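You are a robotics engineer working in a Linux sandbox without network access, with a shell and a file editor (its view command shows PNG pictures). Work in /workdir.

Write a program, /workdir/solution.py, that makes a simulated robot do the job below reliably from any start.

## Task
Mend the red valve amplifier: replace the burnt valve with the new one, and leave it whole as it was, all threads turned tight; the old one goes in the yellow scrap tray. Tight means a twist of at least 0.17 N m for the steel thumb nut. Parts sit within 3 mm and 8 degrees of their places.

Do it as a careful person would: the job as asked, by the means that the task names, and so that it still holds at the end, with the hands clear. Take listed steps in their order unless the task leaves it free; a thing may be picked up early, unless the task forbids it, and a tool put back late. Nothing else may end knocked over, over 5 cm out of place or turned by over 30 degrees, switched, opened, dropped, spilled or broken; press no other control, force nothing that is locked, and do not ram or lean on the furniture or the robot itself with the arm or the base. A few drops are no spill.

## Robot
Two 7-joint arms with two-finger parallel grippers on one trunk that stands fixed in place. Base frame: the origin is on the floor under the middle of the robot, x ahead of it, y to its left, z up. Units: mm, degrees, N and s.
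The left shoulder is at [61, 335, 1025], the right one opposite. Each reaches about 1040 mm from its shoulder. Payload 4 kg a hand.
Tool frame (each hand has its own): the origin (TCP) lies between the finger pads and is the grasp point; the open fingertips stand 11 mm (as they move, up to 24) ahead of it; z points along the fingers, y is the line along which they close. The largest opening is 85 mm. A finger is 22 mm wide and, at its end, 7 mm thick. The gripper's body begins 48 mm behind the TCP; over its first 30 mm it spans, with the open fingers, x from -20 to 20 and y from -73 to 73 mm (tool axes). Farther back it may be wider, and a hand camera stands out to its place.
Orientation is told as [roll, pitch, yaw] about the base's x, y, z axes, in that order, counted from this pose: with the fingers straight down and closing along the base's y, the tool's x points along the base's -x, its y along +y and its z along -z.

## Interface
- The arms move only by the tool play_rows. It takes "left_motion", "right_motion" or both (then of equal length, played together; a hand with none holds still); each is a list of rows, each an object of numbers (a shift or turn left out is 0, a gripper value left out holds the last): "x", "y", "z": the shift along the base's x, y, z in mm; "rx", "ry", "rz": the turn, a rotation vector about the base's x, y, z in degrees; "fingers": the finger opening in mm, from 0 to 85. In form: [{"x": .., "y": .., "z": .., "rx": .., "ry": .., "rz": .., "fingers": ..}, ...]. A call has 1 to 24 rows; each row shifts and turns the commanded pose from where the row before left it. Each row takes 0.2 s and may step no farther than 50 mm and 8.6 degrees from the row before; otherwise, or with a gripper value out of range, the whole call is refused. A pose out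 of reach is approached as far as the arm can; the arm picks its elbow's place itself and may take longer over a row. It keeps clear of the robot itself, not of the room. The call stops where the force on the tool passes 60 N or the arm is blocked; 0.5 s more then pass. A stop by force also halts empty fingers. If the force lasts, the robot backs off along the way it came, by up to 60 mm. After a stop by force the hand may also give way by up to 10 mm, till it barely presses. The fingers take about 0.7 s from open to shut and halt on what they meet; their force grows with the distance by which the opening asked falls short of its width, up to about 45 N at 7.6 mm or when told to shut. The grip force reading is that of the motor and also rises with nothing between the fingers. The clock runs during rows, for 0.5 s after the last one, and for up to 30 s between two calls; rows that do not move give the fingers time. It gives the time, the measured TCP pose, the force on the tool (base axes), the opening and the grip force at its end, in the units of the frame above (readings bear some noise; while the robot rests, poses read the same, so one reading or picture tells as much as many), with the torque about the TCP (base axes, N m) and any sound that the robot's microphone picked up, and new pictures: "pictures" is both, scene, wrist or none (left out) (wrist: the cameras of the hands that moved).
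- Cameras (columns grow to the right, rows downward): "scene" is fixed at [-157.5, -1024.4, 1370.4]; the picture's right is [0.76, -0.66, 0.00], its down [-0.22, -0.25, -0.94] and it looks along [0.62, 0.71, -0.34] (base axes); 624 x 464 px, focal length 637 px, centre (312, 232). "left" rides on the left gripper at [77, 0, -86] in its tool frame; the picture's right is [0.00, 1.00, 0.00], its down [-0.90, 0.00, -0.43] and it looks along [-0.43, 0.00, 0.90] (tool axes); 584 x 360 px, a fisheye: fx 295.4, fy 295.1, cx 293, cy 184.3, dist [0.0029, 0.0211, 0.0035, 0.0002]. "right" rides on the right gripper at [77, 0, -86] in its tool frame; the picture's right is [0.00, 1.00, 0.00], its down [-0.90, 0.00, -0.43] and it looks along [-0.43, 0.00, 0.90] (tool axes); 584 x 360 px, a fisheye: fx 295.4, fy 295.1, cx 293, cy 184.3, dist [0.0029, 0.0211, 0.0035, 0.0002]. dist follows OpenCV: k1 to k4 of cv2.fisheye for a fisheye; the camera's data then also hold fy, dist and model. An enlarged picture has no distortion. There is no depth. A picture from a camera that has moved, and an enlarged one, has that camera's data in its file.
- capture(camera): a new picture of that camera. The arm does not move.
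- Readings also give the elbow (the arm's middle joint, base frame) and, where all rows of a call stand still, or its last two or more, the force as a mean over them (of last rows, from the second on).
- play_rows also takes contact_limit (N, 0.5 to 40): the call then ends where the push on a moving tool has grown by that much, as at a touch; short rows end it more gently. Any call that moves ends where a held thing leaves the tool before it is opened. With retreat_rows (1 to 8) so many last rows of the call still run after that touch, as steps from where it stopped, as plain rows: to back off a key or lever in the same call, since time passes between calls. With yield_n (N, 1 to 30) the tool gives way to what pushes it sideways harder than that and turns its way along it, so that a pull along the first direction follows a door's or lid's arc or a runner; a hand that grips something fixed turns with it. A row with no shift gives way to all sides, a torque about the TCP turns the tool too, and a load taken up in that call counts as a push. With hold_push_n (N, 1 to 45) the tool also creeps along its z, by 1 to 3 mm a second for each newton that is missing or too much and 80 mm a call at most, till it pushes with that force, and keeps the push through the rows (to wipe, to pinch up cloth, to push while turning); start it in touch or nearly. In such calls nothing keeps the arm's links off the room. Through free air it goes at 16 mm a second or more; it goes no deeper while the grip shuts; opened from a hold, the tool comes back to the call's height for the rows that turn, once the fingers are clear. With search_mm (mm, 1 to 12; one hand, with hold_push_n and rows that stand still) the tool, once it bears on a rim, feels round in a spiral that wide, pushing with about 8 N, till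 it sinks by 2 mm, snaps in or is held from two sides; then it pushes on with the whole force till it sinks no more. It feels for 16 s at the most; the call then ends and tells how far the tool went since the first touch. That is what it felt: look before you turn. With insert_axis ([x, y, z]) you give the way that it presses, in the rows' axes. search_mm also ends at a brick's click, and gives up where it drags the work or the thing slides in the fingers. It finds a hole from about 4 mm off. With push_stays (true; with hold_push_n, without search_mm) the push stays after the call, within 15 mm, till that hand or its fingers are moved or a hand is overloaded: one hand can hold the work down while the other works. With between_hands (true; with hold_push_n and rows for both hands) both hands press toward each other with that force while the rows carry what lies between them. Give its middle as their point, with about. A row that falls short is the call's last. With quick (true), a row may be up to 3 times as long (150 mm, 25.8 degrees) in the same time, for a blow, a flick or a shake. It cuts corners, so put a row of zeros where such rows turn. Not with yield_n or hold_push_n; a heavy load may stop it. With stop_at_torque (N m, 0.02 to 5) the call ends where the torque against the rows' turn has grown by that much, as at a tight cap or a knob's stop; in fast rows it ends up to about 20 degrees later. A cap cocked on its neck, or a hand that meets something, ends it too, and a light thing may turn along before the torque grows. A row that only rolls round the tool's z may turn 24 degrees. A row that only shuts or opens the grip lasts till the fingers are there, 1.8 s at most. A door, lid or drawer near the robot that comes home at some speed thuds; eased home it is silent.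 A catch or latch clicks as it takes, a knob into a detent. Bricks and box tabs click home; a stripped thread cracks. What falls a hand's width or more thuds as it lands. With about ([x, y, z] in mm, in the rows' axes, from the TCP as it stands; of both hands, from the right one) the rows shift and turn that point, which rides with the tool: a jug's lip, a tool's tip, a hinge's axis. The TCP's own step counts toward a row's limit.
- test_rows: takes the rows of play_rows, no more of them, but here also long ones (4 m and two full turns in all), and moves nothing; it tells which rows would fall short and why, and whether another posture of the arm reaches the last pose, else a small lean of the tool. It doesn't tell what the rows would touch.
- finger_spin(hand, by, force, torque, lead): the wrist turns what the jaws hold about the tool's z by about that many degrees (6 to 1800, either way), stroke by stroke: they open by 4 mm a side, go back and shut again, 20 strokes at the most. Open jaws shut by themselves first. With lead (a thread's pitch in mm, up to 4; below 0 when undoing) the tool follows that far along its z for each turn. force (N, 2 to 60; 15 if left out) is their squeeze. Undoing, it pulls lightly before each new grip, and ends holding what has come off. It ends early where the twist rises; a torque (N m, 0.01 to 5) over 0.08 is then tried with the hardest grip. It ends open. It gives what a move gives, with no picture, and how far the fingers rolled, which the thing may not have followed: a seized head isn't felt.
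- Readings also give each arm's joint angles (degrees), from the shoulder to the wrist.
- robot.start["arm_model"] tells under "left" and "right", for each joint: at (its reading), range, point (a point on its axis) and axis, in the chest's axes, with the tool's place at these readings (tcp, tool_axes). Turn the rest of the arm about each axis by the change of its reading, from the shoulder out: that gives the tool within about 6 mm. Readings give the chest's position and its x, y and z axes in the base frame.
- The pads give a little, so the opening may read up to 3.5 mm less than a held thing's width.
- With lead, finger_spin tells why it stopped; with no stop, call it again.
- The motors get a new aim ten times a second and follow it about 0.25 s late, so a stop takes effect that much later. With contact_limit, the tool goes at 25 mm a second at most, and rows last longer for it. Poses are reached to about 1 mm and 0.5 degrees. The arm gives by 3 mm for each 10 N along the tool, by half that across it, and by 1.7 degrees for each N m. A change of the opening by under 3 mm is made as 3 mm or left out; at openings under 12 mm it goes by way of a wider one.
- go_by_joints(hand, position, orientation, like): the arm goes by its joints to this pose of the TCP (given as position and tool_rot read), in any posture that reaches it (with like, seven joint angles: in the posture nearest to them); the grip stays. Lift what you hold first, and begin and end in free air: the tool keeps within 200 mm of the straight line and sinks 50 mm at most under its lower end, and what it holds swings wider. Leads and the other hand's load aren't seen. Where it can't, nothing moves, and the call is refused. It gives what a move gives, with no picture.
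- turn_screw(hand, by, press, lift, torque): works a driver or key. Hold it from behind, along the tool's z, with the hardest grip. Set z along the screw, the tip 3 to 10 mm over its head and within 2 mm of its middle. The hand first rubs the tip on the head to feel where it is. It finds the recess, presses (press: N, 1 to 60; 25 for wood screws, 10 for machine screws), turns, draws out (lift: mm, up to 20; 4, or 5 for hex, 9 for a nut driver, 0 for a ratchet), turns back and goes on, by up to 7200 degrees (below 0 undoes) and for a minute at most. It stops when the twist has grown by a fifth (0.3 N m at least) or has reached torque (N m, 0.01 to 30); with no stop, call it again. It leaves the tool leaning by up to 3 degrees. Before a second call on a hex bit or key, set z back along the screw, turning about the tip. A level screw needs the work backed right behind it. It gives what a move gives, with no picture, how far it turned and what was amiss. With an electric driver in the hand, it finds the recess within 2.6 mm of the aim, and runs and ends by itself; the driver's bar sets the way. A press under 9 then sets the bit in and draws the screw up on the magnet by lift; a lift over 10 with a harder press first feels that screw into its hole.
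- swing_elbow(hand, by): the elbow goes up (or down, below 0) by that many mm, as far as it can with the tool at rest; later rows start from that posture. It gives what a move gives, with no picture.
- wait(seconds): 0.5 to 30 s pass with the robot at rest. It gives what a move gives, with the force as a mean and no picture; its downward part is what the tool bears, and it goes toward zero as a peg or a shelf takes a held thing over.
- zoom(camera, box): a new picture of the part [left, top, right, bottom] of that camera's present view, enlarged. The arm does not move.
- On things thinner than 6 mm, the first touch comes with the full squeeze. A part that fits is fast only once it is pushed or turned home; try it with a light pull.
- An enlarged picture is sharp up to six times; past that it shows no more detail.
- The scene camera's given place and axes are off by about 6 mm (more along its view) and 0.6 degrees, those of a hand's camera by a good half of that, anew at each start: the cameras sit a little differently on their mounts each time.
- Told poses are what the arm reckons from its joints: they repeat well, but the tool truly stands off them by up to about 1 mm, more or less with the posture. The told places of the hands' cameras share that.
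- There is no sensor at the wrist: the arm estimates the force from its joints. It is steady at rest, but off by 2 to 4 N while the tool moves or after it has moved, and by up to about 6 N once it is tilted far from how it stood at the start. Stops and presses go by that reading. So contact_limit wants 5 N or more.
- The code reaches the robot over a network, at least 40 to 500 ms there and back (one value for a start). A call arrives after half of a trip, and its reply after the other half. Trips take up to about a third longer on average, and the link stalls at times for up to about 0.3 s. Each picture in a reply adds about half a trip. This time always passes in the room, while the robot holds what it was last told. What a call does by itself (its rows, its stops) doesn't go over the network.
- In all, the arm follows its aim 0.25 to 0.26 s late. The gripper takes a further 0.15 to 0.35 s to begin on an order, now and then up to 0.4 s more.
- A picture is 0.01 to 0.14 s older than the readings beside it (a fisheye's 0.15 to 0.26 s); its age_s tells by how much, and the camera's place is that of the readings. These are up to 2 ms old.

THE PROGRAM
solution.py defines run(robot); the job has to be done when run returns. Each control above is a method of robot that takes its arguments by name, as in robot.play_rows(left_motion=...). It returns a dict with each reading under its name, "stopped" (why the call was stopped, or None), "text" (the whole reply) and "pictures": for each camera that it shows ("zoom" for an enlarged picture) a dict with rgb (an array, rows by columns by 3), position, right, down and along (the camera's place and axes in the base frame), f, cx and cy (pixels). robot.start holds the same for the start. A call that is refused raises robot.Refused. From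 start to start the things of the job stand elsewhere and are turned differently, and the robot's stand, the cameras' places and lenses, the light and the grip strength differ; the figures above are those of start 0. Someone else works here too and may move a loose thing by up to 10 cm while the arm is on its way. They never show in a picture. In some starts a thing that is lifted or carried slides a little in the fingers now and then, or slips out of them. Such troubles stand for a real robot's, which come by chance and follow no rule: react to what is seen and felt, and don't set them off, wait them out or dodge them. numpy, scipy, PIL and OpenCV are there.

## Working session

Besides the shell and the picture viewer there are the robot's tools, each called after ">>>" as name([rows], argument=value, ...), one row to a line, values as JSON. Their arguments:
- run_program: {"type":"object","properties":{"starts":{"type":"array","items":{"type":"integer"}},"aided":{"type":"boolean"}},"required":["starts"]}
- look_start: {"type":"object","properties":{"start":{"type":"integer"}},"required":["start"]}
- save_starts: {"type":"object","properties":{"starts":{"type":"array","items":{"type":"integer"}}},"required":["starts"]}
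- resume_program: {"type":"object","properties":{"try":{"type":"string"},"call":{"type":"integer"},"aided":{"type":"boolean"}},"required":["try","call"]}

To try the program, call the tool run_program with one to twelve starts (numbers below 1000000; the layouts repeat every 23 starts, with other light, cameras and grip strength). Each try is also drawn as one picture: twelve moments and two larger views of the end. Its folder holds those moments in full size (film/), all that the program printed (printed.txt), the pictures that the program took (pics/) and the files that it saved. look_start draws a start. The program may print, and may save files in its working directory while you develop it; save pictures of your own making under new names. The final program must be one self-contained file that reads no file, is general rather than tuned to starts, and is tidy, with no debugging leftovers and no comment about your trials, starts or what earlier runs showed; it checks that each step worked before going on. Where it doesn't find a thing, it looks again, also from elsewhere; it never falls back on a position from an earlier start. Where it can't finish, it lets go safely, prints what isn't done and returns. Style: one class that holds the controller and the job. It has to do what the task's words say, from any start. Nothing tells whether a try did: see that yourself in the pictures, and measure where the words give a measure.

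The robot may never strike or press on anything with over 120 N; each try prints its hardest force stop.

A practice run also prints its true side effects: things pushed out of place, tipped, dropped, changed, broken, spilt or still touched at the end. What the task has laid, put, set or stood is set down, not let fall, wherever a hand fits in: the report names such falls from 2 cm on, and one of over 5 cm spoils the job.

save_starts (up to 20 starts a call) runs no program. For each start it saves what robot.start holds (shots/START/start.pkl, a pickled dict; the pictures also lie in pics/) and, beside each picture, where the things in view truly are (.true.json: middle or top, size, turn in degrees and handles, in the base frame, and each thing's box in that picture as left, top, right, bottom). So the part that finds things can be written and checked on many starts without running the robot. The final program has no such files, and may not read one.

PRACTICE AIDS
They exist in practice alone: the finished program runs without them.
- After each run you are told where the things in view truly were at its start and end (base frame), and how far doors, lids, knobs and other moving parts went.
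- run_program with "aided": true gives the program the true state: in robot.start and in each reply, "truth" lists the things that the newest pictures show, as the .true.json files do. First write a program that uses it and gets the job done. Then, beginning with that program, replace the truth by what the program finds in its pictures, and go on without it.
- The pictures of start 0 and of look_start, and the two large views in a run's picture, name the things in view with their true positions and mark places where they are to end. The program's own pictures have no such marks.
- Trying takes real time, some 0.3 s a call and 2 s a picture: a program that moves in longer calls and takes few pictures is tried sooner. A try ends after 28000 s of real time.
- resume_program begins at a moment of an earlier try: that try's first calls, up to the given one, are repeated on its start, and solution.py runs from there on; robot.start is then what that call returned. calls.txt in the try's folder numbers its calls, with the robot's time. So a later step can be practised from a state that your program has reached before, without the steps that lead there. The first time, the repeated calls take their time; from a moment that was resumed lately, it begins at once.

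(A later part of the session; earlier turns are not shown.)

```bash
cd /workdir && (timeout 270 python dev/bench.py "tray" '02[7]_start*' 2>&1 | tail -8) & cd /workdir && (timeout 270 python dev/bench.py "holder" '02[7]_start*' 2>&1 | tail -8); wait; df -h /workdir | tail -1; du -sh runs
```

```text
027_start57 valve holder 130 (18, 19) True 1.2 0.98 0.59
027_start68 valve holder 130 (18, 19) True 2.3 0.97 0.52
027_start68 valve holder 25 (20, 21) True 2.7 0.99 0.55
027_start68 valve holder 130 (22, 23) True 3.1 0.98 0.54
027_start70 valve holder 130 (18, 19) True 1.2 0.98 0.53
027_start70 valve holder 25 (20, 21) True 0.9 0.99 0.52
027_start83 valve holder 130 (22, 23) True 0.5 0.8 0.52
35 ok 34 good pct [0.61 0.88 0.98] bad pct [0.41 0.53 0.59] err [0.71 1.73] cpu 0.5
027_start79 scrap tray 25 (35, 36) False 99 0.49 0.47
36 ok 35 good pct [0.51 0.71 0.78] bad pct [0.35 0.46 0.48] err [1.42 2.47] cpu 0.6
/dev/vda        252G  8.1G   74G  10% /
6.6G	runs
```

>>> run_program(starts=[68,76,85,98,101,104,109,113,110,107,112,92], aided=true)

```text
start 68: the program ran to its end; ended at 1576 s after 603 calls; force stops 0; side effects: none; picture: runs/028_start68/film.png
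truly, at the start (base frame, mm): red valve amplifier middle [630.0, 48.0, 799.0], turned -75.0 degrees; black valve guard middle [601.0, 40.0, 840.0], turned -75.0 degrees; small valve middle [586.0, 98.0, 828.0], turned -75.0 degrees; small valve middle [596.0, 60.0, 828.0], turned -75.0 degrees; new valve middle [684.0, -282.0, 766.0], turned -21.0 degrees; steel thumb nut middle [569.0, 162.0, 807.0], turned -75.0 degrees; steel thumb nut middle [634.0, -81.0, 807.0], turned -75.0 degrees; burnt valve middle [613.0, -4.0, 837.0], turned -75.0 degrees; yellow scrap tray top [872.0, 170.0, 754.0], turned -100.0 degrees; wooden valve holder middle [648.0, -319.0, 762.0], turned -116.0 degrees
truly, at the end (base frame, mm): red valve amplifier middle [630.0, 48.0, 799.0], turned -75.0 degrees; black valve guard middle [602.0, 41.0, 840.0], turned -75.0 degrees; small valve middle [586.0, 98.0, 828.0], turned -75.0 degrees; small valve middle [596.0, 60.0, 828.0], turned -75.0 degrees; new valve middle [613.0, -4.0, 837.0], turned -76.0 degrees; steel thumb nut middle [569.0, 162.0, 807.0], turned -110.0 degrees; steel thumb nut middle [634.0, -81.0, 807.0], turned -110.0 degrees; burnt valve middle [872.0, 167.0, 770.0], turned 50.0 degrees; yellow scrap tray top [872.0, 170.0, 754.0], turned -100.0 degrees; wooden valve holder middle [632.0, -344.0, 762.0], turned -116.0 degrees; blue cloth middle [668.0, 310.0, 771.0], its own corners [[555.0, 290.0, 751.0], [659.0, 310.0, 751.0], [793.0, 383.0, 752.0], [630.0, 268.0, 754.0]], 18% lying open
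The amplifier is mended.

start 76: the program ran to its end; ended at 940 s after 457 calls; force stops 0; side effects: none; picture: runs/028_start76/film.png
truly, at the start (base frame, mm): red valve amplifier middle [627.0, 45.0, 799.0], turned -75.0 degrees; black valve guard middle [599.0, 37.0, 840.0], turned -75.0 degrees; small valve middle [583.0, 95.0, 828.0], turned -75.0 degrees; small valve middle [593.0, 57.0, 828.0], turned -75.0 degrees; new valve middle [549.0, -308.0, 766.0], turned 8.0 degrees; steel thumb nut middle [566.0, 159.0, 807.0], turned -75.0 degrees; steel thumb nut middle [632.0, -84.0, 807.0], turned -75.0 degrees; burnt valve middle [611.0, -7.0, 837.0], turned -75.0 degrees; yellow scrap tray top [871.0, 203.0, 754.0], turned -72.0 degrees; wooden valve holder middle [662.0, -257.0, 762.0], turned -101.0 degrees
truly, at the end (base frame, mm): red valve amplifier middle [627.0, 45.0, 799.0], turned -75.0 degrees; black valve guard middle [576.0, 41.0, 856.0], turned -72.0 degrees; new valve middle [623.0, 51.0, 811.0], turned 162.0 degrees; steel thumb nut middle [539.0, 370.0, 758.0], turned -6.0 degrees; steel thumb nut middle [644.0, -434.0, 758.0], turned -12.0 degrees; burnt valve middle [876.0, 209.0, 770.0], turned 48.0 degrees; yellow scrap tray top [871.0, 203.0, 754.0], turned -72.0 degrees; blue cloth middle [668.0, 310.0, 771.0], its own corners [[555.0, 290.0, 751.0], [659.0, 310.0, 751.0], [793.0, 383.0, 752.0], [630.0, 268.0, 754.0]], 18% lying open; wooden valve holder middle [662.0, -257.0, 762.0], turned -101.0 degrees
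Not done: put the guard back; screw the right thum

start 85: the program ran to its end; ended at 1187 s after 677 calls; force stops 0; side effects: none; picture: runs/028_start85/film.png
truly, at the start (base frame, mm): red valve amplifier middle [698.0, -111.0, 799.0], turned -103.0 degrees; black valve guard middle [669.0, -104.0, 840.0], turned -103.0 degrees; small valve middle [683.0, -46.0, 828.0], turned -103.0 degrees; small valve middle [674.0, -85.0, 828.0], turned -103.0 degrees; new valve middle [577.0, -404.0, 766.0], turned -162.0 degrees; steel thumb nut middle [697.0, 19.0, 807.0], turned -103.0 degrees; steel thumb nut middle [641.0, -227.0, 807.0], turned -103.0 degrees; burnt valve middle [659.0, -149.0, 837.0], turned -103.0 degrees; yellow scrap tray top [854.0, 168.0, 754.0], turned -101.0 degrees; blue cloth middle [668.0, 260.0, 771.0], its own corners [[555.0, 240.0, 751.0], [659.0, 260.0, 751.0], [793.0, 333.0, 752.0], [630.0, 218.0, 754.0]], 18% lying open
truly, at the end (base frame, mm): red valve amplifier middle [698.0, -111.0, 799.0], turned -103.0 degrees; black valve guard middle [669.0, -104.0, 840.0], turned -103.0 degrees; small valve middle [683.0, -46.0, 828.0], turned -103.0 degrees; small valve middle [674.0, -85.0, 828.0], turned -103.0 degrees; new valve middle [659.0, -149.0, 837.0], turned 22.0 degrees; steel thumb nut middle [608.0, 144.0, 758.0], turned -42.0 degrees; steel thumb nut middle [657.0, -438.0, 758.0], turned 78.0 degrees; burnt valve middle [853.0, 166.0, 770.0], turned 38.0 degrees; yellow scrap tray top [854.0, 168.0, 754.0], turned -101.0 degrees; wooden valve holder middle [655.0, -361.0, 762.0], turned -103.0 degrees; blue cloth middle [668.0, 260.0, 771.0], its own corners [[555.0, 240.0, 751.0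], [659.0, 260.0, 751.0], [793.0, 333.0, 752.0], [630.0, 218.0, 754.0]], 18% lying open
Not done: screw the right thumb nut tight; screw t

start 98: the program ran to its end; ended at 1636 s after 631 calls; force stops 0; side effects: none; picture: runs/028_start98/film.png
truly, at the start (base frame, mm): red valve amplifier middle [605.0, 7.0, 799.0], turned -79.0 degrees; black valve guard middle [576.0, 2.0, 840.0], turned -79.0 degrees; small valve middle [565.0, 61.0, 828.0], turned -79.0 degrees; small valve middle [572.0, 21.0, 828.0], turned -79.0 degrees; new valve middle [697.0, -208.0, 766.0], turned -92.0 degrees; steel thumb nut middle [552.0, 125.0, 807.0], turned -79.0 degrees; steel thumb nut middle [601.0, -122.0, 807.0], turned -79.0 degrees; burnt valve middle [585.0, -43.0, 837.0], turned -79.0 degrees; yellow scrap tray top [893.0, 279.0, 754.0], turned -98.0 degrees
truly, at the end (base frame, mm): red valve amplifier middle [605.0, 7.0, 799.0], turned -79.0 degrees; black valve guard middle [576.0, 2.0, 840.0], turned -79.0 degrees; small valve middle [565.0, 61.0, 828.0], turned -79.0 degrees; small valve middle [572.0, 21.0, 828.0], turned -79.0 degrees; new valve middle [585.0, -43.0, 837.0], turned 177.0 degrees; steel thumb nut middle [552.0, 125.0, 807.0], turned -111.0 degrees; steel thumb nut middle [601.0, -122.0, 807.0], turned -6.0 degrees; burnt valve middle [892.0, 276.0, 770.0], turned 58.0 degrees; yellow scrap tray top [893.0, 279.0, 754.0], turned -98.0 degrees; blue cloth middle [668.0, 360.0, 771.0], its own corners [[555.0, 340.0, 751.0], [659.0, 360.0, 751.0], [793.0, 433.0, 752.0], [630.0, 318.0, 754.0]], 18% lying open; wooden valve holder middle [620.0, -249.0, 762.0], turned -90.0 degrees
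The amplifier is mended.

start 101: the program ran to its end; ended at 1380 s after 598 calls; force stops 0; side effects: none; picture: runs/028_start101/film.png
truly, at the start (base frame, mm): red valve amplifier middle [622.0, 44.0, 799.0], turned -77.0 degrees; black valve guard middle [593.0, 37.0, 840.0], turned -77.0 degrees; small valve middle [579.0, 96.0, 828.0], turned -77.0 degrees; small valve middle [588.0, 57.0, 828.0], turned -77.0 degrees; new valve middle [573.0, -220.0, 766.0], turned 66.0 degrees; steel thumb nut middle [565.0, 160.0, 807.0], turned -77.0 degrees; steel thumb nut middle [621.0, -86.0, 807.0], turned -77.0 degrees; burnt valve middle [603.0, -8.0, 837.0], turned -77.0 degrees; yellow scrap tray top [860.0, 292.0, 754.0], turned -91.0 degrees; wooden valve holder middle [624.0, -243.0, 762.0], turned -129.0 degrees
truly, at the end (base frame, mm): red valve amplifier middle [622.0, 44.0, 799.0], turned -77.0 degrees; black valve guard middle [593.0, 38.0, 840.0], turned -77.0 degrees; small valve middle [579.0, 96.0, 828.0], turned -77.0 degrees; small valve middle [588.0, 57.0, 828.0], turned -77.0 degrees; new valve middle [603.0, -8.0, 837.0], turned -76.0 degrees; steel thumb nut middle [565.0, 160.0, 807.0], turned -108.0 degrees; steel thumb nut middle [621.0, -86.0, 807.0], turned -109.0 degrees; burnt valve middle [862.0, 292.0, 769.0], turned 41.0 degrees; yellow scrap tray top [860.0, 292.0, 754.0], turned -91.0 degrees; blue cloth middle [668.0, 360.0, 771.0], its own corners [[555.0, 340.0, 751.0], [659.0, 360.0, 751.0], [793.0, 433.0, 752.0], [630.0, 318.0, 754.0]], 18% lying open; wooden valve holder middle [650.0, -258.0, 762.0], turned -129.0 degrees
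The amplifier is mended.

start 104: the program ran to its end; ended at 1378 s after 572 calls; force stops 0; side effects: none; picture: runs/028_start104/film.png
truly, at the start (base frame, mm): red valve amplifier middle [653.0, -7.0, 799.0], turned -86.0 degrees; black valve guard middle [624.0, -9.0, 840.0], turned -86.0 degrees; small valve middle [620.0, 51.0, 828.0], turned -86.0 degrees; small valve middle [623.0, 11.0, 828.0], turned -86.0 degrees; new valve middle [611.0, -230.0, 766.0], turned 141.0 degrees; steel thumb nut middle [615.0, 117.0, 807.0], turned -86.0 degrees; steel thumb nut middle [633.0, -135.0, 807.0], turned -86.0 degrees; burnt valve middle [627.0, -55.0, 837.0], turned -86.0 degrees; yellow scrap tray top [884.0, 159.0, 754.0], turned -77.0 degrees; wooden valve holder middle [691.0, -288.0, 762.0], turned -86.0 degrees
truly, at the end (base frame, mm): red valve amplifier middle [653.0, -7.0, 799.0], turned -86.0 degrees; black valve guard middle [625.0, -9.0, 840.0], turned -86.0 degrees; small valve middle [619.0, 51.0, 828.0], turned -86.0 degrees; small valve middle [622.0, 11.0, 828.0], turned -86.0 degrees; new valve middle [627.0, -55.0, 837.0], turned 109.0 degrees; steel thumb nut middle [615.0, 117.0, 807.0], turned -117.0 degrees; steel thumb nut middle [633.0, -135.0, 807.0], turned -118.0 degrees; burnt valve middle [884.0, 157.0, 770.0], turned 56.0 degrees; yellow scrap tray top [885.0, 159.0, 754.0], turned -77.0 degrees; blue cloth middle [668.0, 310.0, 771.0], its own corners [[555.0, 290.0, 751.0], [659.0, 310.0, 751.0], [793.0, 383.0, 752.0], [630.0, 268.0, 754.0]], 18% lying open; wooden valve holder middle [691.0, -288.0, 762.0], turned -86.0 degrees
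The amplifier is mended.

start 109: the program ran to its end; ended at 644 s after 309 calls; force stops 0; side effects: none; picture: runs/028_start109/film.png
truly, at the start (base frame, mm): red valve amplifier middle [650.0, -113.0, 799.0], turned -79.0 degrees; black valve guard middle [621.0, -119.0, 840.0], turned -79.0 degrees; small valve middle [617.0, -99.0, 828.0], turned -79.0 degrees; new valve middle [671.0, -358.0, 766.0], turned -103.0 degrees; steel thumb nut middle [597.0, 5.0, 807.0], turned -79.0 degrees; steel thumb nut middle [645.0, -242.0, 807.0], turned -79.0 degrees; burnt valve middle [630.0, -164.0, 837.0], turned -79.0 degrees; yellow scrap tray top [871.0, 195.0, 754.0], turned -68.0 degrees; blue cloth middle [668.0, 260.0, 771.0], its own corners [[555.0, 240.0, 751.0], [659.0, 260.0, 751.0], [793.0, 333.0, 752.0], [630.0, 218.0, 754.0]], 18% lying open; wooden valve holder middle [621.0, -348.0, 762.0], turned -81.0 degrees
truly, at the end (base frame, mm): red valve amplifier middle [650.0, -113.0, 799.0], turned -79.0 degrees; black valve guard middle [621.0, -119.0, 840.0], turned -79.0 degrees; new valve middle [671.0, -358.0, 766.0], turned -103.0 degrees; steel thumb nut middle [599.0, 137.0, 758.0], turned -58.0 degrees; steel thumb nut middle [595.0, -486.0, 758.0], turned -38.0 degrees; yellow scrap tray top [871.0, 195.0, 754.0], turned -68.0 degrees; wooden valve holder middle [621.0, -348.0, 762.0], turned -81.0 degrees; blue cloth middle [668.0, 260.0, 771.0], its own corners [[555.0, 240.0, 751.0], [659.0, 260.0, 751.0], [793.0, 333.0, 752.0], [630.0, 218.0, 754.0]], 18% lying open
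Not done: take off the left thumb nut; take off th

start 113: the program ran to its end; ended at 1377 s after 571 calls; force stops 0; side effects: none; picture: runs/028_start113/film.png
truly, at the start (base frame, mm): red valve amplifier middle [643.0, -3.0, 799.0], turned -95.0 degrees; black valve guard middle [614.0, 0.0, 840.0], turned -95.0 degrees; small valve middle [618.0, 59.0, 828.0], turned -95.0 degrees; small valve middle [615.0, 20.0, 828.0], turned -95.0 degrees; new valve middle [656.0, -262.0, 803.0], turned -103.0 degrees; steel thumb nut middle [624.0, 125.0, 807.0], turned -95.0 degrees; steel thumb nut middle [603.0, -126.0, 807.0], turned -95.0 degrees; burnt valve middle [610.0, -46.0, 837.0], turned -95.0 degrees; yellow scrap tray top [872.0, 245.0, 754.0], turned -70.0 degrees; blue cloth middle [668.0, 310.0, 771.0], its own corners [[555.0, 290.0, 751.0], [659.0, 310.0, 751.0], [793.0, 383.0, 752.0], [630.0, 268.0, 754.0]], 18% lying open; wooden valve holder middle [656.0, -262.0, 762.0], turned -103.0 degrees
truly, at the end (base frame, mm): red valve amplifier middle [643.0, -3.0, 799.0], turned -95.0 degrees; black valve guard middle [615.0, 0.0, 840.0], turned -95.0 degrees; small valve middle [615.0, 20.0, 828.0], turned -95.0 degrees; new valve middle [610.0, -46.0, 837.0], turned -80.0 degrees; steel thumb nut middle [624.0, 125.0, 807.0], turned -127.0 degrees; steel thumb nut middle [603.0, -126.0, 807.0], turned -128.0 degrees; burnt valve middle [870.0, 243.0, 770.0], turned 45.0 degrees; yellow scrap tray top [872.0, 245.0, 754.0], turned -70.0 degrees; blue cloth middle [668.0, 310.0, 771.0], its own corners [[555.0, 290.0, 751.0], [659.0, 310.0, 751.0], [793.0, 383.0, 752.0], [630.0, 268.0, 754.0]], 18% lying open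; wooden valve holder middle [656.0, -262.0, 762.0], turned -103.0 degrees
The amplifier is mended.

start 110: the program ran to its end; ended at 1658 s after 592 calls; force stops 0; side effects: none; picture: runs/028_start110/film.png
truly, at the start (base frame, mm): red valve amplifier middle [481.0, -396.0, 799.0], turned -145.0 degrees; black valve guard middle [465.0, -371.0, 840.0], turned -145.0 degrees; small valve middle [514.0, -337.0, 828.0], turned -145.0 degrees; small valve middle [481.0, -360.0, 828.0], turned -145.0 degrees; new valve middle [302.0, -655.0, 766.0], turned 140.0 degrees; steel thumb nut middle [568.0, -299.0, 807.0], turned -145.0 degrees; steel thumb nut middle [361.0, -444.0, 807.0], turned -145.0 degrees; burnt valve middle [427.0, -398.0, 837.0], turned -145.0 degrees; yellow scrap tray top [780.0, -400.0, 754.0], turned -136.0 degrees; wooden valve holder middle [351.0, -586.0, 762.0], turned -165.0 degrees; blue cloth middle [762.0, -182.0, 771.0], its own corners [[669.0, -116.0, 751.0], [756.0, -176.0, 751.0], [902.0, -220.0, 752.0], [706.0, -185.0, 754.0]], 18% lying open
truly, at the end (base frame, mm): red valve amplifier middle [481.0, -396.0, 799.0], turned -145.0 degrees; black valve guard middle [464.0, -373.0, 840.0], turned -145.0 degrees; small valve middle [514.0, -337.0, 828.0], turned -145.0 degrees; small valve middle [481.0, -360.0, 828.0], turned -145.0 degrees; new valve middle [428.0, -396.0, 838.0], turned 125.0 degrees; steel thumb nut middle [568.0, -299.0, 807.0], turned -179.0 degrees; steel thumb nut middle [361.0, -444.0, 807.0], turned 179.0 degrees; burnt valve middle [775.0, -400.0, 770.0], turned -169.0 degrees; yellow scrap tray top [780.0, -400.0, 754.0], turned -136.0 degrees; wooden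 valve holder middle [351.0, -586.0, 762.0], turned -165.0 degrees; yellow scrap tray middle [780.0, -400.0, 765.0], turned -136.0 degrees; blue cloth middle [762.0, -182.0, 771.0], its own corners [[669.0, -116.0, 751.0], [756.0, -176.0, 751.0], [902.0, -220.0, 752.0], [706.0, -185.0, 754.0]], 18% lying open
The amplifier is mended.

start 107: the program ran to its end; ended at 1437 s after 612 calls; force stops 0; side effects: none; picture: runs/028_start107/film.png
truly, at the start (base frame, mm): red valve amplifier middle [581.0, 72.0, 799.0], turned -82.0 degrees; black valve guard middle [552.0, 68.0, 840.0], turned -82.0 degrees; small valve middle [544.0, 127.0, 828.0], turned -82.0 degrees; small valve middle [549.0, 88.0, 828.0], turned -82.0 degrees; new valve middle [671.0, -272.0, 766.0], turned -99.0 degrees; steel thumb nut middle [534.0, 193.0, 807.0], turned -82.0 degrees; steel thumb nut middle [570.0, -57.0, 807.0], turned -82.0 degrees; burnt valve middle [559.0, 22.0, 837.0], turned -82.0 degrees; yellow scrap tray top [831.0, 186.0, 754.0], turned -77.0 degrees; wooden valve holder middle [623.0, -259.0, 762.0], turned -85.0 degrees; blue cloth middle [668.0, 310.0, 771.0], its own corners [[555.0, 290.0, 751.0], [659.0, 310.0, 751.0], [793.0, 383.0, 752.0], [630.0, 268.0, 754.0]], 18% lying open
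truly, at the end (base frame, mm): red valve amplifier middle [581.0, 72.0, 799.0], turned -82.0 degrees; black valve guard middle [552.0, 68.0, 840.0], turned -82.0 degrees; small valve middle [543.0, 127.0, 828.0], turned -82.0 degrees; small valve middle [549.0, 88.0, 828.0], turned -82.0 degrees; new valve middle [559.0, 22.0, 837.0], turned 174.0 degrees; steel thumb nut middle [534.0, 193.0, 807.0], turned -117.0 degrees; steel thumb nut middle [571.0, -57.0, 807.0], turned -116.0 degrees; burnt valve middle [831.0, 182.0, 770.0], turned 67.0 degrees; yellow scrap tray top [831.0, 186.0, 754.0], turned -77.0 degrees; blue cloth middle [668.0, 310.0, 771.0], its own corners [[555.0, 290.0, 751.0], [659.0, 310.0, 751.0], [793.0, 383.0, 752.0], [630.0, 268.0, 754.0]], 18% lying open; wooden valve holder middle [593.0, -260.0, 762.0], turned -85.0 degrees
The amplifier is mended.

start 112: the program ran to its end; ended at 1474 s after 600 calls; force stops 0; side effects: none; picture: runs/028_start112/film.png
truly, at the start (base frame, mm): red valve amplifier middle [626.0, 23.0, 799.0], turned -92.0 degrees; black valve guard middle [596.0, 24.0, 840.0], turned -92.0 degrees; small valve middle [599.0, 84.0, 828.0], turned -92.0 degrees; small valve middle [597.0, 44.0, 828.0], turned -92.0 degrees; new valve middle [580.0, -332.0, 766.0], turned -158.0 degrees; steel thumb nut middle [602.0, 150.0, 807.0], turned -92.0 degrees; steel thumb nut middle [591.0, -102.0, 807.0], turned -92.0 degrees; burnt valve middle [595.0, -22.0, 837.0], turned -92.0 degrees; yellow scrap tray top [846.0, 246.0, 754.0], turned -90.0 degrees; wooden valve holder middle [635.0, -261.0, 762.0], turned -68.0 degrees; blue cloth middle [668.0, 310.0, 771.0], its own corners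 [[555.0, 290.0, 751.0], [659.0, 310.0, 751.0], [793.0, 383.0, 752.0], [630.0, 268.0, 754.0]], 18% lying open
truly, at the end (base frame, mm): red valve amplifier middle [626.0, 23.0, 799.0], turned -92.0 degrees; black valve guard middle [597.0, 24.0, 840.0], turned -92.0 degrees; small valve middle [599.0, 84.0, 828.0], turned -92.0 degrees; small valve middle [597.0, 44.0, 828.0], turned -92.0 degrees; new valve middle [595.0, -22.0, 837.0], turned -79.0 degrees; steel thumb nut middle [602.0, 150.0, 807.0], turned -124.0 degrees; steel thumb nut middle [591.0, -102.0, 807.0], turned -123.0 degrees; burnt valve middle [849.0, 246.0, 769.0], turned 84.0 degrees; yellow scrap tray top [847.0, 246.0, 754.0], turned -90.0 degrees; blue cloth middle [668.0, 310.0, 771.0], its own corners [[555.0, 290.0, 751.0], [659.0, 310.0, 751.0], [793.0, 383.0, 752.0], [630.0, 268.0, 754.0]], 18% lying open; wooden valve holder middle [635.0, -261.0, 762.0], turned -68.0 degrees
The amplifier is mended.

start 92: the program ran to its end; ended at 1315 s after 648 calls; force stops 0; side effects: none; picture: runs/028_start92/film.png
truly, at the start (base frame, mm): red valve amplifier middle [650.0, -24.0, 799.0], turned -92.0 degrees; black valve guard middle [620.0, -23.0, 840.0], turned -92.0 degrees; small valve middle [622.0, 37.0, 828.0], turned -92.0 degrees; small valve middle [621.0, -3.0, 828.0], turned -92.0 degrees; new valve middle [769.0, -408.0, 766.0], turned -32.0 degrees; steel thumb nut middle [625.0, 103.0, 807.0], turned -92.0 degrees; steel thumb nut middle [616.0, -149.0, 807.0], turned -92.0 degrees; burnt valve middle [619.0, -69.0, 837.0], turned -92.0 degrees; yellow scrap tray top [930.0, 194.0, 754.0], turned -111.0 degrees; wooden valve holder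 middle [699.0, -344.0, 762.0], turned -97.0 degrees
truly, at the end (base frame, mm): red valve amplifier middle [650.0, -24.0, 799.0], turned -92.0 degrees; black valve guard middle [621.0, -22.0, 840.0], turned -92.0 degrees; small valve middle [622.0, 37.0, 828.0], turned -92.0 degrees; small valve middle [621.0, -3.0, 828.0], turned -92.0 degrees; new valve middle [619.0, -69.0, 837.0], turned 141.0 degrees; steel thumb nut middle [598.0, 337.0, 758.0], turned -37.0 degrees; steel thumb nut middle [661.0, -451.0, 758.0], turned -83.0 degrees; burnt valve middle [932.0, 188.0, 770.0], turned 82.0 degrees; yellow scrap tray top [930.0, 194.0, 754.0], turned -111.0 degrees; wooden valve holder middle [699.0, -344.0, 762.0], turned -97.0 degrees; blue cloth middle [718.0, 260.0, 771.0], its own corners [[605.0, 240.0, 751.0], [709.0, 260.0, 751.0], [843.0, 333.0, 752.0], [680.0, 218.0, 754.0]], 18% lying open
Not done: screw the right thumb nut tight; screw t
```

```bash
cd /workdir/runs && for s in 68 76 85 98 101 104 109 113 110 107 112 92; do echo "--- $s"; grep -E '^!!' 028_start$s/log.txt | cut -c1-140 | uniq -c | head -14; done
```

```text
--- 68
      1 !! The amplifier is mended.
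--- 76
      3 !! the guard missed its studs
      1 !! something is in the way of the guard
      2 !! the guard missed its studs
      1 !! something is in the way of the guard
      1 !! the guard missed its studs
      1 !! the right hand did not get there: stopped in row 7 (right hand): the held thing left the tool; the commanded pose is now the measured one
      1 !! there is no way to put the guard down
      1 !! the guard slipped out of the fingers
      1 !! Not done: put the guard back; screw the right thumb nut tight; screw the left thumb nut tight
--- 85
      1 !! the amplifier seems to have been moved
      1 !! the right thumb nut slipped out of the fingers
      8 !! there is no way to take the right thumb nut
      1 !! Not done: screw the right thumb nut tight; screw the left thumb nut tight
--- 98
      1 !! the right thumb nut seems to have been moved
      1 !! The amplifier is mended.
--- 101
      1 !! The amplifier is mended.
--- 104
      1 !! The amplifier is mended.
--- 109
      1 !! the left thumb nut slipped out of the fingers
      8 !! there is no way to take the left thumb nut
      1 !! Not done: take off the left thumb nut; take off the guard; lay the burnt valve in the tray; fit the new valve; put the guard back; screw 
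--- 113
      1 !! The amplifier is mended.
--- 110
      1 !! The amplifier is mended.
--- 107
      1 !! The amplifier is mended.
--- 112
      1 !! The amplifier is mended.
--- 92
      1 !! the right thumb nut slipped out of the fingers
      8 !! there is no way to take the right thumb nut
      1 !! Not done: screw the right thumb nut tight; screw the left thumb nut tight
```

```bash
cd /workdir/runs && sed -n '/== fit_valve/,$p' 028_start76/log.txt | cut -c1-260 | head -70
```

```text
== fit_valve [] t 713.9 cpu 17 wall 713
  spot amplifier r25 right views [50, 51] True [0.97] at [626.6  44.7 798.7] err [-0.4 -0.3 -0.3] yaw -74.9/-75.0 tilt 0.0/0 cpu 0.2
  spot new valve r25 right views [52, 53] True [0.0, 0.88] at [ 548.9 -308.5  765.5] err [-0.1 -0.5 -0.5] yaw 98.3/8.0 tilt 90.0/91 cpu 0.1
  grasp new valve right lean 45 camera top h 45 tool lean 45 cpu 0.1
  check new valve view 54 [0.86] at [ 548.9 -308.5  765.5] err [-0.1 -0.5 -0.5] yaw 98.3/8.0 tilt 90.0/91
  lift new valve right strokes 0 width 29.6 force 32.6 joints [  6.  66. -42.  90.  75.  90.  20.] t 752.7
  inspect new valve view 55 [0.91, 0.85, 0.71, 0.91] change [0. 0. 0. 0. 0. 0.] 
     was at [611.2  -7.2 896.8] err [ 0.2 -0.2 -0.2] yaw 105.0/24.0 tilt 0.4/1 
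     now at [611.2  -7.2 896.8] err [ 0.2 -0.2 -0.2] yaw 105.0/24.0 tilt 0.4/1
  check amplifier view 56 [0.91] at [626.6  44.7 798.7] err [-0.4 -0.3 -0.3] yaw -74.9/-75.0 tilt 0.0/0
    stop in row 8 (right hand): touch [613.9 -17.8 861.8] [1.4, 1.8, 2.6] 770.3
    stop in row 4 (right hand): touch [613.7 -17.7 859.1] [0.4, 3.6, -1.6] 771.9
    stop in row 5 (right hand): touch [613.6 -17.8 859. ] [-0.2, 3.0, -1.1] 773.6
  lowered new valve 5.5 [610.6  -7.2 797.2] joints [-17.  82. -83.  64.  39.  65.  68.] t 773.6
    heard snap 778.2
  release new valve [611.1  -7.2 836.7] F [-3.2, 0.1, 19.4]
== fit_guard [] t 781.6 cpu 18 wall 782
  spot amplifier r25 right views [57, 58] True [0.83] at [626.9  44.7 798.6] err [-0.1 -0.3 -0.4] yaw -75.0/-75.0 tilt 0.0/0 cpu 0.2
  spot guard r25 right views [59, 60] True [0.91] at [ 644.4 -575.4  793.6] err [-0.6 -1.4 -0.4] yaw -29.9/-30.0 tilt 0.2/0 cpu 0.1
  grasp guard right lean 0 camera below h 54 tool lean 0 cpu 0.0
  check guard view 61 [0.85] at [ 644.4 -575.4  793.6] err [-0.6 -1.4 -0.4] yaw -29.9/-30.0 tilt 0.2/0
  lift guard right strokes 0 width 56.0 force 32.6 joints [-34.  59. -27.  59.  25.  68. -21.] t 817.2
  inspect guard view 62 [0.09, 0.25, 0.45, 0.46] change [0. 0. 0. 0. 0. 0.] 
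     was at [599.7  36.4 939. ] err [ 0.7 -1.6 27. ] yaw -74.8/-75.0 tilt 0.2/2 
     now at [599.7  36.4 939. ] err [ 0.7 -1.6 27. ] yaw -74.8/-75.0 tilt 0.2/2
  check amplifier view 63 [0.69] at [626.9  44.7 798.6] err [-0.1 -0.3 -0.4] yaw -75.0/-75.0 tilt 0.0/0
    stop in row 11 (right hand): touch [598.5  38.4 893.1] [0.3, 0.6, -0.7] 834.2
  lowered guard 27.3 [598.9  37.2 795.6] joints [  28.   56.  -18.   46.   15.   79. -117.] t 835.3
!! the guard missed its studs
  inspect guard view 64 [0.11, 0.24, 0.44, 0.44] change [0. 0. 0. 0. 0. 0.] 
     was at [599.4  37.  940.1] err [ 0.4 -0.  27.1] yaw -75.1/-75.0 tilt 0.2/0 
     now at [599.4  37.  940.1] err [ 0.4 -0.  27.1] yaw -75.1/-75.0 tilt 0.2/0
  check amplifier view 65 [0.67] at [626.9  44.7 798.6] err [-0.1 -0.3 -0.4] yaw -75.0/-75.0 tilt 0.0/0
    stop in row 9 (right hand): touch [598.3  38.3 905.5] [-0.3, 3.0, -1.5] 846.2
  lowered guard 27.3 [598.9  37.2 795.6] joints [  28.   56.  -18.   46.   15.   79. -116.] t 847.8
!! the guard missed its studs
  inspect guard view 66 [0.12, 0.22, 0.4, 0.4] change [0. 0. 0. 0. 0. 0.] 
     was at [598.5  36.4 939.7] err [ 0.5  0.4 26.7] yaw -74.8/-75.0 tilt 0.1/0 
     now at [598.5  36.4 939.7] err [ 0.5  0.4 26.7] yaw -74.8/-75.0 tilt 0.1/0
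  check amplifier view 67 [0.65] at [626.9  44.7 798.6] err [-0.1 -0.3 -0.4] yaw -75.0/-75.0 tilt 0.0/0
    stop in row 11 (right hand): touch [599.3  38.3 893. ] [1.6, 0.4, 0.3] 858.0
  lowered guard 27.4 [598.9  37.2 795.6] joints [  28.   56.  -18.   46.   14.   79. -116.] t 859.1
!! the guard missed its studs
  inspect guard view 68 [0.15, 0.19, 0.17, 0.35] change [0. 0. 0. 0. 0. 0.] 
     was at [ 643.5 -575.2  893.4] err [-0.5 -0.2 27.4] yaw -30.1/-30.0 tilt 0.1/0 
     now at [ 643.5 -575.2  893.4] err [-0.5 -0.2 27.4] yaw -30.1/-30.0 tilt 0.1/0
    stop in row 11 (right hand): touch [ 643.  -573.7  847.1] [0.5, -1.3, 0.1] 873.9
    stop in row 2 (right hand): touch [ 643.3 -573.8  847.3] [1.0, -0.3, -0.6] 875.2
  lowered guard 27.5 [ 643.3 -574.2  749.8] joints [-33.  57. -26.  57.  23.  71. -20.] t 875.2
!! something is in the way of the guard
    heard pop 882.8
  inspect guard view 69 [0.13, 0.3, 0.4, 0.4] change [0. 0. 0. 0. 0. 0.] 
     was at [598.   36.4 939.6] err [ 2.   1.4 29.6] yaw -74.7/-75.0 tilt 0.1/3 
     now at [598.   36.4 939.6] err [ 2.   1.4 29.6] yaw -74.7/-75.0 tilt 0.1/3
  check amplifier view 70 [0.69] at [626.9  44.7 798.6] err [-0.1 -0.3 -0.4] yaw -75.0/-75.0 tilt 0.0/0
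    stop in row 6 (right hand): touch [598.9  36.9 927.5] [-1.8, 0.4, 1.7] 887.5
    stop in row 2 (right hand): touch [599.6  37.8 927.1] [-0.9, 1.2, 1.8] 888.8
  lowered guard 61.5 [598.9  37.2 795.6] joints [  29.   55.  -17.   42.   14.   84. -116.] t 888.8
!! the guard missed its studs
  inspect guard view 71 [0.17, 0.29, 0.42, 0.42] change [0. 0. 0. 0. 0. 0.] 
     was at [598.8  37.3 939.3] err [ 1.8  0.3 29.3] yaw -74.7/-75.0 tilt 0.3/2 
     now at [598.8  37.3 939.3] err [ 1.8  0.3 29.3] yaw -74.7/-75.0 tilt 0.3/2
  check amplifier view 72 [0.65] at [626.9  44.7 798.6] err [-0.1 -0.3 -0.4] yaw -75.0/-75.0 tilt 0.0/0
    stop in row 7 (right hand): touch [599.2  38.3 926.5] [-0.7, 1.2, -2.8] 896.9
    stop in row 2 (right hand): touch [599.8  38.  926.3] [-0.1, 1.0, -0.5] 898.2
  lowered guard 60.7 [598.9  37.2 795.6] joints [  29.   55.  -16.   42.   13.   84. -115.] t 898.2
!! the guard missed its studs
  inspect guard view 73 [0.12, 0.14, 0.2, 0.32] change [0. 0. 0. 0. 0. 0.] 
     was at [ 748.5 -294.1  894.6] err [ 0.5 -1.1 34.6] yaw -104.7/-105.0 tilt 0.1/1 
     now at [ 748.5 -294.1  894.6] err [ 0.5 -1.1 34.6] yaw -104.7/-105.0 tilt 0.1/1
```

```bash
cd /workdir/runs && for s in 85 109 92; do echo "--- $s"; grep -B9 -A16 -m1 'slipped out' 028_start$s/log.txt | cut -c1-240; done
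```

```text
--- 85
  release guard [ 669.6 -103.5  845.3] F [0.0, -2.3, -2.3]
  spot guard r25 right views [65, 66] True [0.91, 0.91, 0.93, 0.43] at [ 669.6 -103.9  839.9] err [ 0.6  0.1 -0.1] yaw -102.4/-103.0 tilt 0.4/0 cpu 0.3
== fit_nut ['right thumb nut'] t 839.0 cpu 20 wall 836
  spot amplifier r25 right views [67, 68] True [0.77] at [ 697.2 -110.4  798.6] err [-0.8  0.6 -0.4] yaw -102.8/-103.0 tilt 0.0/0 cpu 0.2
  spot right thumb nut r25 right views [69, 70] True [0.92] at [ 608.4 -557.2  758.4] err [ 0.4 -0.2  0.4] yaw -59.9/-37.0 tilt 0.1/0 cpu 0.1
  grasp right thumb nut right lean 0 camera below h 10 tool lean 0 cpu 0.0
  check right thumb nut view 71 [0.88] at [ 608.4 -557.2  758.4] err [ 0.4 -0.2  0.4] yaw -59.9/-37.0 tilt 0.1/0
  lift right thumb nut right strokes 33 width 24.7 force 36.4 joints [-11.  55.  22.  72. -22.  56. -83.] t 870.6
    stop in row 16 (right hand): the held thing left the tool [ 625.6 -392.2  853.2] [-0.4, -1.9, -2.0] 877.5
!! the right thumb nut slipped out of the fingers
  spot amplifier r25 right views [72, 73] True [0.78] at [ 697.3 -110.6  798.6] err [-0.7  0.4 -0.4] yaw -102.8/-103.0 tilt 0.0/0 cpu 0.2
  spot right thumb nut r25 right views [74, 75] False [0.13, 0.06, 0.07, 0.05, 0.09, 0.12, 0.1, 0.05, 0.05, 0.03, 0.03, 0.16, 0.16, 0.06, 0.07, 0.06, 0.05, 0.16, 0.13, 0.06, 0.06, 0.15, 0.12, 0.1, 0.16, 0.09, 0.13, 0.09, 0.12, 0.03, 0.03, 0
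  spot right thumb nut r130 right views [76, 77] True [0.07, 0.15, 0.14, 0.06, 0.08, 0.05, 0.06, 0.07, 0.09, 0.0, 0.0, 0.16, 0.06, 0.21, 0.25, 0.25, 0.23, 0.14, 0.04, 0.09, 0.08, 0.0, 0.0, 0.14, 0.05, 0.31, 0.09, 0.18, 0.1, 0.12, 0.11, 0.16
  spot right thumb nut r25 right views [78, 79] True [0.78] at [ 657.8 -438.3  757.7] err [ 0.8 -0.3 -0.3] yaw -179.2/78.0 tilt 180.0/180 cpu 0.1
  make way for right thumb nut
  made way cpu 0.3
  spot right thumb nut r25 right views [80, 81] True [0.77] at [ 657.5 -438.2  757.7] err [ 0.5 -0.2 -0.3] yaw -178.3/78.0 tilt 180.0/180 cpu 0.1
  make way for right thumb nut
  made way cpu 0.3
  spot right thumb nut r25 right views [82, 83] True [0.76] at [ 657.7 -438.2  757.6] err [ 0.7 -0.2 -0.4] yaw -177.8/78.0 tilt 180.0/180 cpu 0.1
  make way for right thumb nut
  made way cpu 0.3
!! there is no way to take the right thumb nut
  spot amplifier r25 right views [84, 85] True [0.78] at [ 697.4 -110.4  798.6] err [-0.6  0.6 -0.4] yaw -102.8/-103.0 tilt 0.0/0 cpu 0.2
  spot right thumb nut r25 right views [86, 87] True [0.79] at [ 657.7 -438.3  757.6] err [ 0.7 -0.3 -0.4] yaw -177.6/78.0 tilt 180.0/180 cpu 0.1
  make way for right thumb nut
--- 109
    stop in row 4 (right hand): touch [ 594.7 -485.6  774.6] [-0.2, -0.7, 0.3] 317.5
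  lowered right thumb nut -1.7 [ 594.7 -486.   750.3] joints [-45.  67. -62.  81.  61.  68.  96.] t 317.5
  release right thumb nut [ 594.8 -485.6  756.6] F [-0.2, -0.7, 0.3]
== remove_nut ['left thumb nut'] t 320.2 cpu 11 wall 359
  spot amplifier r25 left views [30, 31] True [0.91] at [ 648.9 -112.1  799. ] err [-1.1  0.9  0. ] yaw -79.0/-79.0 tilt 0.0/0 cpu 0.2
  check amplifier view 32 [0.84] at [ 648.9 -112.1  799. ] err [-1.1  0.9  0. ] yaw -79.0/-79.0 tilt 0.0/0
  centre left [ 0.3 -1.   0. ] total [ 0.3 -1.   0. ] F [3.0, 0.6, -1.2] at [596.6   4.7 830.1]
  lift left thumb nut left strokes 33 width 23.2 force 37.5 joints [ 27.  55. -10.  60.   9.  66.   9.] t 517.8
    stop in row 8 (left hand): the held thing left the tool [560.1 144.6 825.8] [2.0, -0.1, -0.3] 522.8
!! the left thumb nut slipped out of the fingers
  spot left thumb nut r25 left views [33, 34] False [0.11, 0.1, 0.11, 0.11, 0.11, 0.13, 0.1, 0.12, 0.16, 0.13, 0.11, 0.16, 0.15, 0.23, 0.16, 0.21, 0.17, 0.29, 0.35, 0.19, 0.12, 0.14, 0.19, 0.32, 0.25, 0.32, 0.46, 0.11, 0.12, 0.1, 0.13, 0.12
  spot left thumb nut r130 left views [35, 36] True [0.08, 0.0, 0.0, 0.17, 0.2, 0.0, 0.0, 0.1, 0.11, 0.0, 0.0, 0.0, 0.0, 0.0, 0.0, 0.19, 0.14, 0.23, 0.22, 0.0, 0.0, 0.0, 0.0, 0.0, 0.0, 0.0, 0.0, 0.0, 0.0, 0.12, 0.15, 0.18, 0.19, 0.12, 0.13,
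  spot left thumb nut r25 left views [37, 38] True [0.76] at [598.7 136.4 757.8] err [-0.3 -0.6 -0.2] yaw -1.2/-58.0 tilt 180.0/180 cpu 0.2
!! there is no way to take the left thumb nut
  spot left thumb nut r25 left views [39, 40] True [0.77] at [598.7 136.4 757.6] err [-0.3 -0.6 -0.4] yaw -1.5/-58.0 tilt 180.0/180 cpu 0.1
!! there is no way to take the left thumb nut
    jump [  35.   11.  -11.  110. -130.  -46.  123.] [ -0.  19. -57. 109.  64.  58. -68.]
  spot left thumb nut r25 left views [41, 42] True [0.78] at [598.7 136.3 757.3] err [-0.3 -0.7 -0.7] yaw -2.0/-58.0 tilt 180.0/180 cpu 0.1
!! there is no way to take the left thumb nut
  spot left thumb nut r25 left views [43, 44] True [0.78] at [598.6 135.9 757.3] err [-0.4 -1.1 -0.7] yaw -2.3/-58.0 tilt 180.0/180 cpu 0.1
!! there is no way to take the left thumb nut
  spot left thumb nut r25 left views [45, 46] True [0.78] at [598.5 136.2 757.2] err [-0.5 -0.8 -0.8] yaw -3.2/-58.0 tilt 180.0/180 cpu 0.1
!! there is no way to take the left thumb nut
  spot left thumb nut r25 left views [47, 48] True [0.79] at [598.6 136.2 757.2] err [-0.4 -0.8 -0.8] yaw -3.3/-58.0 tilt 180.0/180 cpu 0.1
!! there is no way to take the left thumb nut
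  spot left thumb nut r25 left views [49, 50] True [0.76] at [598.6 136.1 757.3] err [-0.4 -0.9 -0.7] yaw -3.9/-58.0 tilt 180.0/180 cpu 0.1
--- 92
  release guard [620.9 -22.7 849.5] F [-0.9, -2.3, -1.4]
  spot guard r25 right views [63, 64] True [0.62, 0.93, 0.53, 0.31] at [621.6 -22.  839.2] err [ 0.6 -0.  -0.8] yaw -92.3/-92.0 tilt 0.3/0 cpu 0.3
== fit_nut ['right thumb nut'] t 928.7 cpu 19 wall 906
  spot amplifier r25 right views [65, 66] True [0.92] at [650.1 -23.6 798.4] err [ 0.1  0.4 -0.6] yaw -92.1/-92.0 tilt 0.0/0 cpu 0.2
  spot right thumb nut r25 right views [67, 68] True [0.93] at [ 632.1 -468.5  757.9] err [ 0.1  0.5 -0.1] yaw -60.2/-37.0 tilt 0.3/0 cpu 0.1
  grasp right thumb nut right lean 0 camera below h 10 tool lean 0 cpu 0.0
  check right thumb nut view 69 [0.84] at [ 632.1 -468.5  757.9] err [ 0.1  0.5 -0.1] yaw -60.2/-37.0 tilt 0.3/0
  lift right thumb nut right strokes 33 width 22.8 force 43.5 joints [-41.  74. -70.  72.  67.  78.  95.] t 965.2
    stop in row 3 (right hand): the held thing left the tool [ 631.5 -467.7  825.9] [-0.7, 0.7, -0.6] 969.0
!! the right thumb nut slipped out of the fingers
  spot amplifier r25 right views [70, 71] True [0.89] at [650.  -23.6 798.4] err [-0.   0.4 -0.6] yaw -92.1/-92.0 tilt 0.0/0 cpu 0.2
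  spot right thumb nut r25 right views [72, 73] True [0.07, 0.66, 0.61, 0.11, 0.1, 0.05, 0.06, 0.05, 0.05, 0.07, 0.06, 0.12, 0.1, 0.38, 0.31, 0.33, 0.37, 0.33, 0.3, 0.31, 0.34, 0.31, 0.39, 0.32, 0.32, 0.3, 0.4, 0.31, 0.42, 0.11, 0.08, 0.07,
  make way for right thumb nut
  made way cpu 0.3
  spot right thumb nut r25 right views [74, 75] True [0.79] at [ 661.6 -451.   757.6] err [ 0.6  0.  -0.4] yaw 177.7/-83.0 tilt 180.0/180 cpu 0.1
  make way for right thumb nut
  made way cpu 0.3
  spot right thumb nut r25 right views [76, 77] True [0.78] at [ 661.5 -450.7  757.7] err [ 0.5  0.3 -0.3] yaw 177.0/-83.0 tilt 180.0/180 cpu 0.1
  make way for right thumb nut
  made way cpu 0.2
!! there is no way to take the right thumb nut
  spot amplifier r25 right views [78, 79] True [0.9] at [650.  -23.6 798.4] err [ 0.   0.4 -0.6] yaw -92.1/-92.0 tilt 0.0/0 cpu 0.2
  spot right thumb nut r25 right views [80, 81] True [0.77] at [ 661.7 -450.9  757.7] err [ 0.7  0.1 -0.3] yaw 176.3/-83.0 tilt 180.0/180 cpu 0.1
  make way for right thumb nut
  made way cpu 0.2
  spot right thumb nut r25 right views [82, 83] True [0.77] at [ 661.5 -451.   757.7] err [ 0.5  0.  -0.3] yaw 176.1/-83.0 tilt 180.0/180 cpu 0.1
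```

```bash
cd /workdir && grep -h "spot .* thumb nut" runs/02*/log.txt | grep -o "tilt [0-9.]*/[0-9]*" | awk -F/ '{print $2}' | sort -n | uniq -c; cat dev/insp.py; cat dev/dry.py | head -60
```

```text
    117 0
      1 50
     60 180
exec(open('/workdir/dev/off.py').read())
import re
TN={'new valve':'new valve','burnt valve':'burnt valve','right thumb nut':'thumb nut','left thumb nut':'thumb nut','guard':'guard','valve holder':'holder'}
CEN={'guard':(0,0,44),'valve holder':(0,0,12.5)}
def cases(name,pattern='02[57]_start*'):
    for d in sorted(glob.glob('/workdir/runs/'+pattern)):
        R=os.path.basename(d)
        for l in open(d+'/log.txt'):
            m=re.match(r'  inspect (.*) view (\d+)',l)
            if m and name in m[1]:
                v=load(R,int(m[2])); j=job(R,1,v); j.hand=v.d['hand']; j.offsets={h:frame() for h in HANDS}
                v.pose=camera_pose(v.lens)@j.mounts[j.hand]
                j.held=next(t for t in j.things if t.name==m[1]); j.grip=v.d['grip']; j.here=lambda v=v:v.d['tool']; j.picture=lambda *a,v=v:v
                T=truth(v,TN[m[1]])
                if not T: continue
                t=min(T,key=lambda t:norm(middle(j.held)-t['centre']))
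                yield R,int(m[2]),j,t
def err(j,t): return place(j.held.pose,CEN.get(j.held.name,j.held.kind.middle))-t['centre']
if __name__=='__main__':
  for name in sys.argv[1:]:
    o=[]
    for R,n,j,t in cases(name):
        g,p=j.grip,j.held.pose; e0=err(j,t); j.inspect(); e1=err(j,t); t1=tilt(j.held.pose)
        row=[norm(e0[:2]),abs(e0[2]),norm(e1[:2]),abs(e1[2])]
        if norm(between(g,j.grip))>3 or norm(e0)>3.5: print('  ',R,n,e0.round(1),'->',e1.round(1),round(t1,1),t['tilt'])
        for dz in 7,13:
            j.held.pose=shift(z=dz)@p; j.grip=inv(j.held.pose)@j.here(); j.inspect(); e=err(j,t); row+=[norm(e[:2]),abs(e[2])]
        o.append(row)
    o=np.array(o); print(name,len(o),'cols: was xy z | now xy z | slid7 xy z | slid13 xy z'); print(np.percentile(o,[50,80,95],axis=0).round(1))
"""kinematic dry run of the planning from a saved state: dry.py RUN [RUN..]"""
exec(open('/workdir/dev/off.py').read())
class Dry(Repair):
    verbose = True
    def setup(s):
        s.poses = {h: s.rest(h) for h in HANDS}; s.robot.test_rows = s.test_rows; s.pulls = 0; s.sync(); s.nrows = 0; s.minroom = {}
    def sync(s):
        for h in HANDS:
            s.state[h + '_position'] = where(s.poses[h]); s.state[h + '_tool_rot'] = Rotation.from_matrix(s.poses[h][:3, :3] @ DOWN).as_euler('xyz', degrees=True)
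            s.state[h + '_joint angles'] = [0, 20, 0, 0, 0, 20, 0]
    def step(s, p, r):
        v = [r.get(k, 0) for k in ROW_KEYS]
        return frame(Rotation.from_rotvec(v[3:], degrees=True).as_matrix() @ p[:3, :3], where(p) + v[:3])
    def test_rows(s, **k):
        p = s.poses[s.hand]; last = None
        for r in list(k.values())[0]:
            p = s.step(p, r); j = posture(s.hand, s.shoulders[s.hand], p, 25)[0]
            if last is not None and abs(j - last)[[4, 6]].max() > 200 or abs(j[5]) > 117: return {'text': 'short'}
            last = j
        return {'text': ''}
    def call(s, control, **a):
        h = s.hand; stopped = None
        if control == 'go_by_joints':
            s.poses[h] = frame(Rotation.from_euler('xyz', a['orientation'], degrees=True).as_matrix() @ DOWN, a['position']); s.say('jump')
        if control == 'finger_spin': stopped = 'torque asked'
        if control == 'play_rows':
            for r in a[h + '_motion']:
                assert norm([r.get(k, 0) for k in 'xyz']) <= 50 and (norm([r.get(k, 0) for k in ('rx', 'ry', 'rz')]) <= 8.6 or abs(r['rz']) <= 24 and not r.get('rx')), r
                p = s.step(s.poses[h], r); s.nrows += 1
                if r == {'z': 4.}: s.pulls += 1
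                if r in ({'z': 4.}, {'z': -4.}) and (s.target.seated and s.target.strokes < 33 or s.held): continue
                if 'contact_limit' in a and s.held and (p @ inv(s.grip))[2, 3] < s.held.origin[2, 3] - 1:
                    stopped = 'touch'; s.heard += 'snap'; break
                s.poses[h] = p
                if 'fingers' in r:
                    s.state[h + '_width'] = r['fingers'] or s.target.kind.width
                    s.state[h + '_ft_torque'] = [0, 0, .4 if not r['fingers'] and s.target.strokes <= 0 else 0]
        s.sync()
        if s.held: s.held.pose = s.here() @ inv(s.grip)
        return {'stopped': stopped}
    def say(s, *a):
        if s.verbose: print('  ', *a)
    def picture(s, *a): return SimpleNamespace(pose=np.eye(4))
    def spot(s, *a): return True
    def fitted(s, kind, pose, *a): return (0 if kind is VALVE and not s.held and len(a[0]) == 2 else 1), pose
    def grasp(s, thing, hand, pose):
        s.target = thing; s.say('take', thing.name, hand, where(pose), 'lean', round(180 - tilt(pose)), 'ease', s.ease(hand, pose).round()); super().grasp(thing, hand, pose)
    def release(s):
        s.say('put', s.held.name, middle(s.held), 'lean', round(180 - tilt(s.here())), 'ease', s.ease(s.hand, s.here()).round()); super().release()
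    def persist(s, step, *a):
        s.stepname = step.__name__; return super().persist(step, *a)
    def steps(s): return super().steps()[1:]
def dry(run, edit=None, verbose=True):
    j = job(run, 1); j.__class__ = Dry; j.verbose = verbose; j.setup()
    if edit: edit(j)
    t = time.time(); j.run(); print(run, 'rows', j.nrows, 'cpu', round(time.time() - t, 1)); return j
if __name__ == '__main__':
    for run in sys.argv[1:]: dry(run)
```

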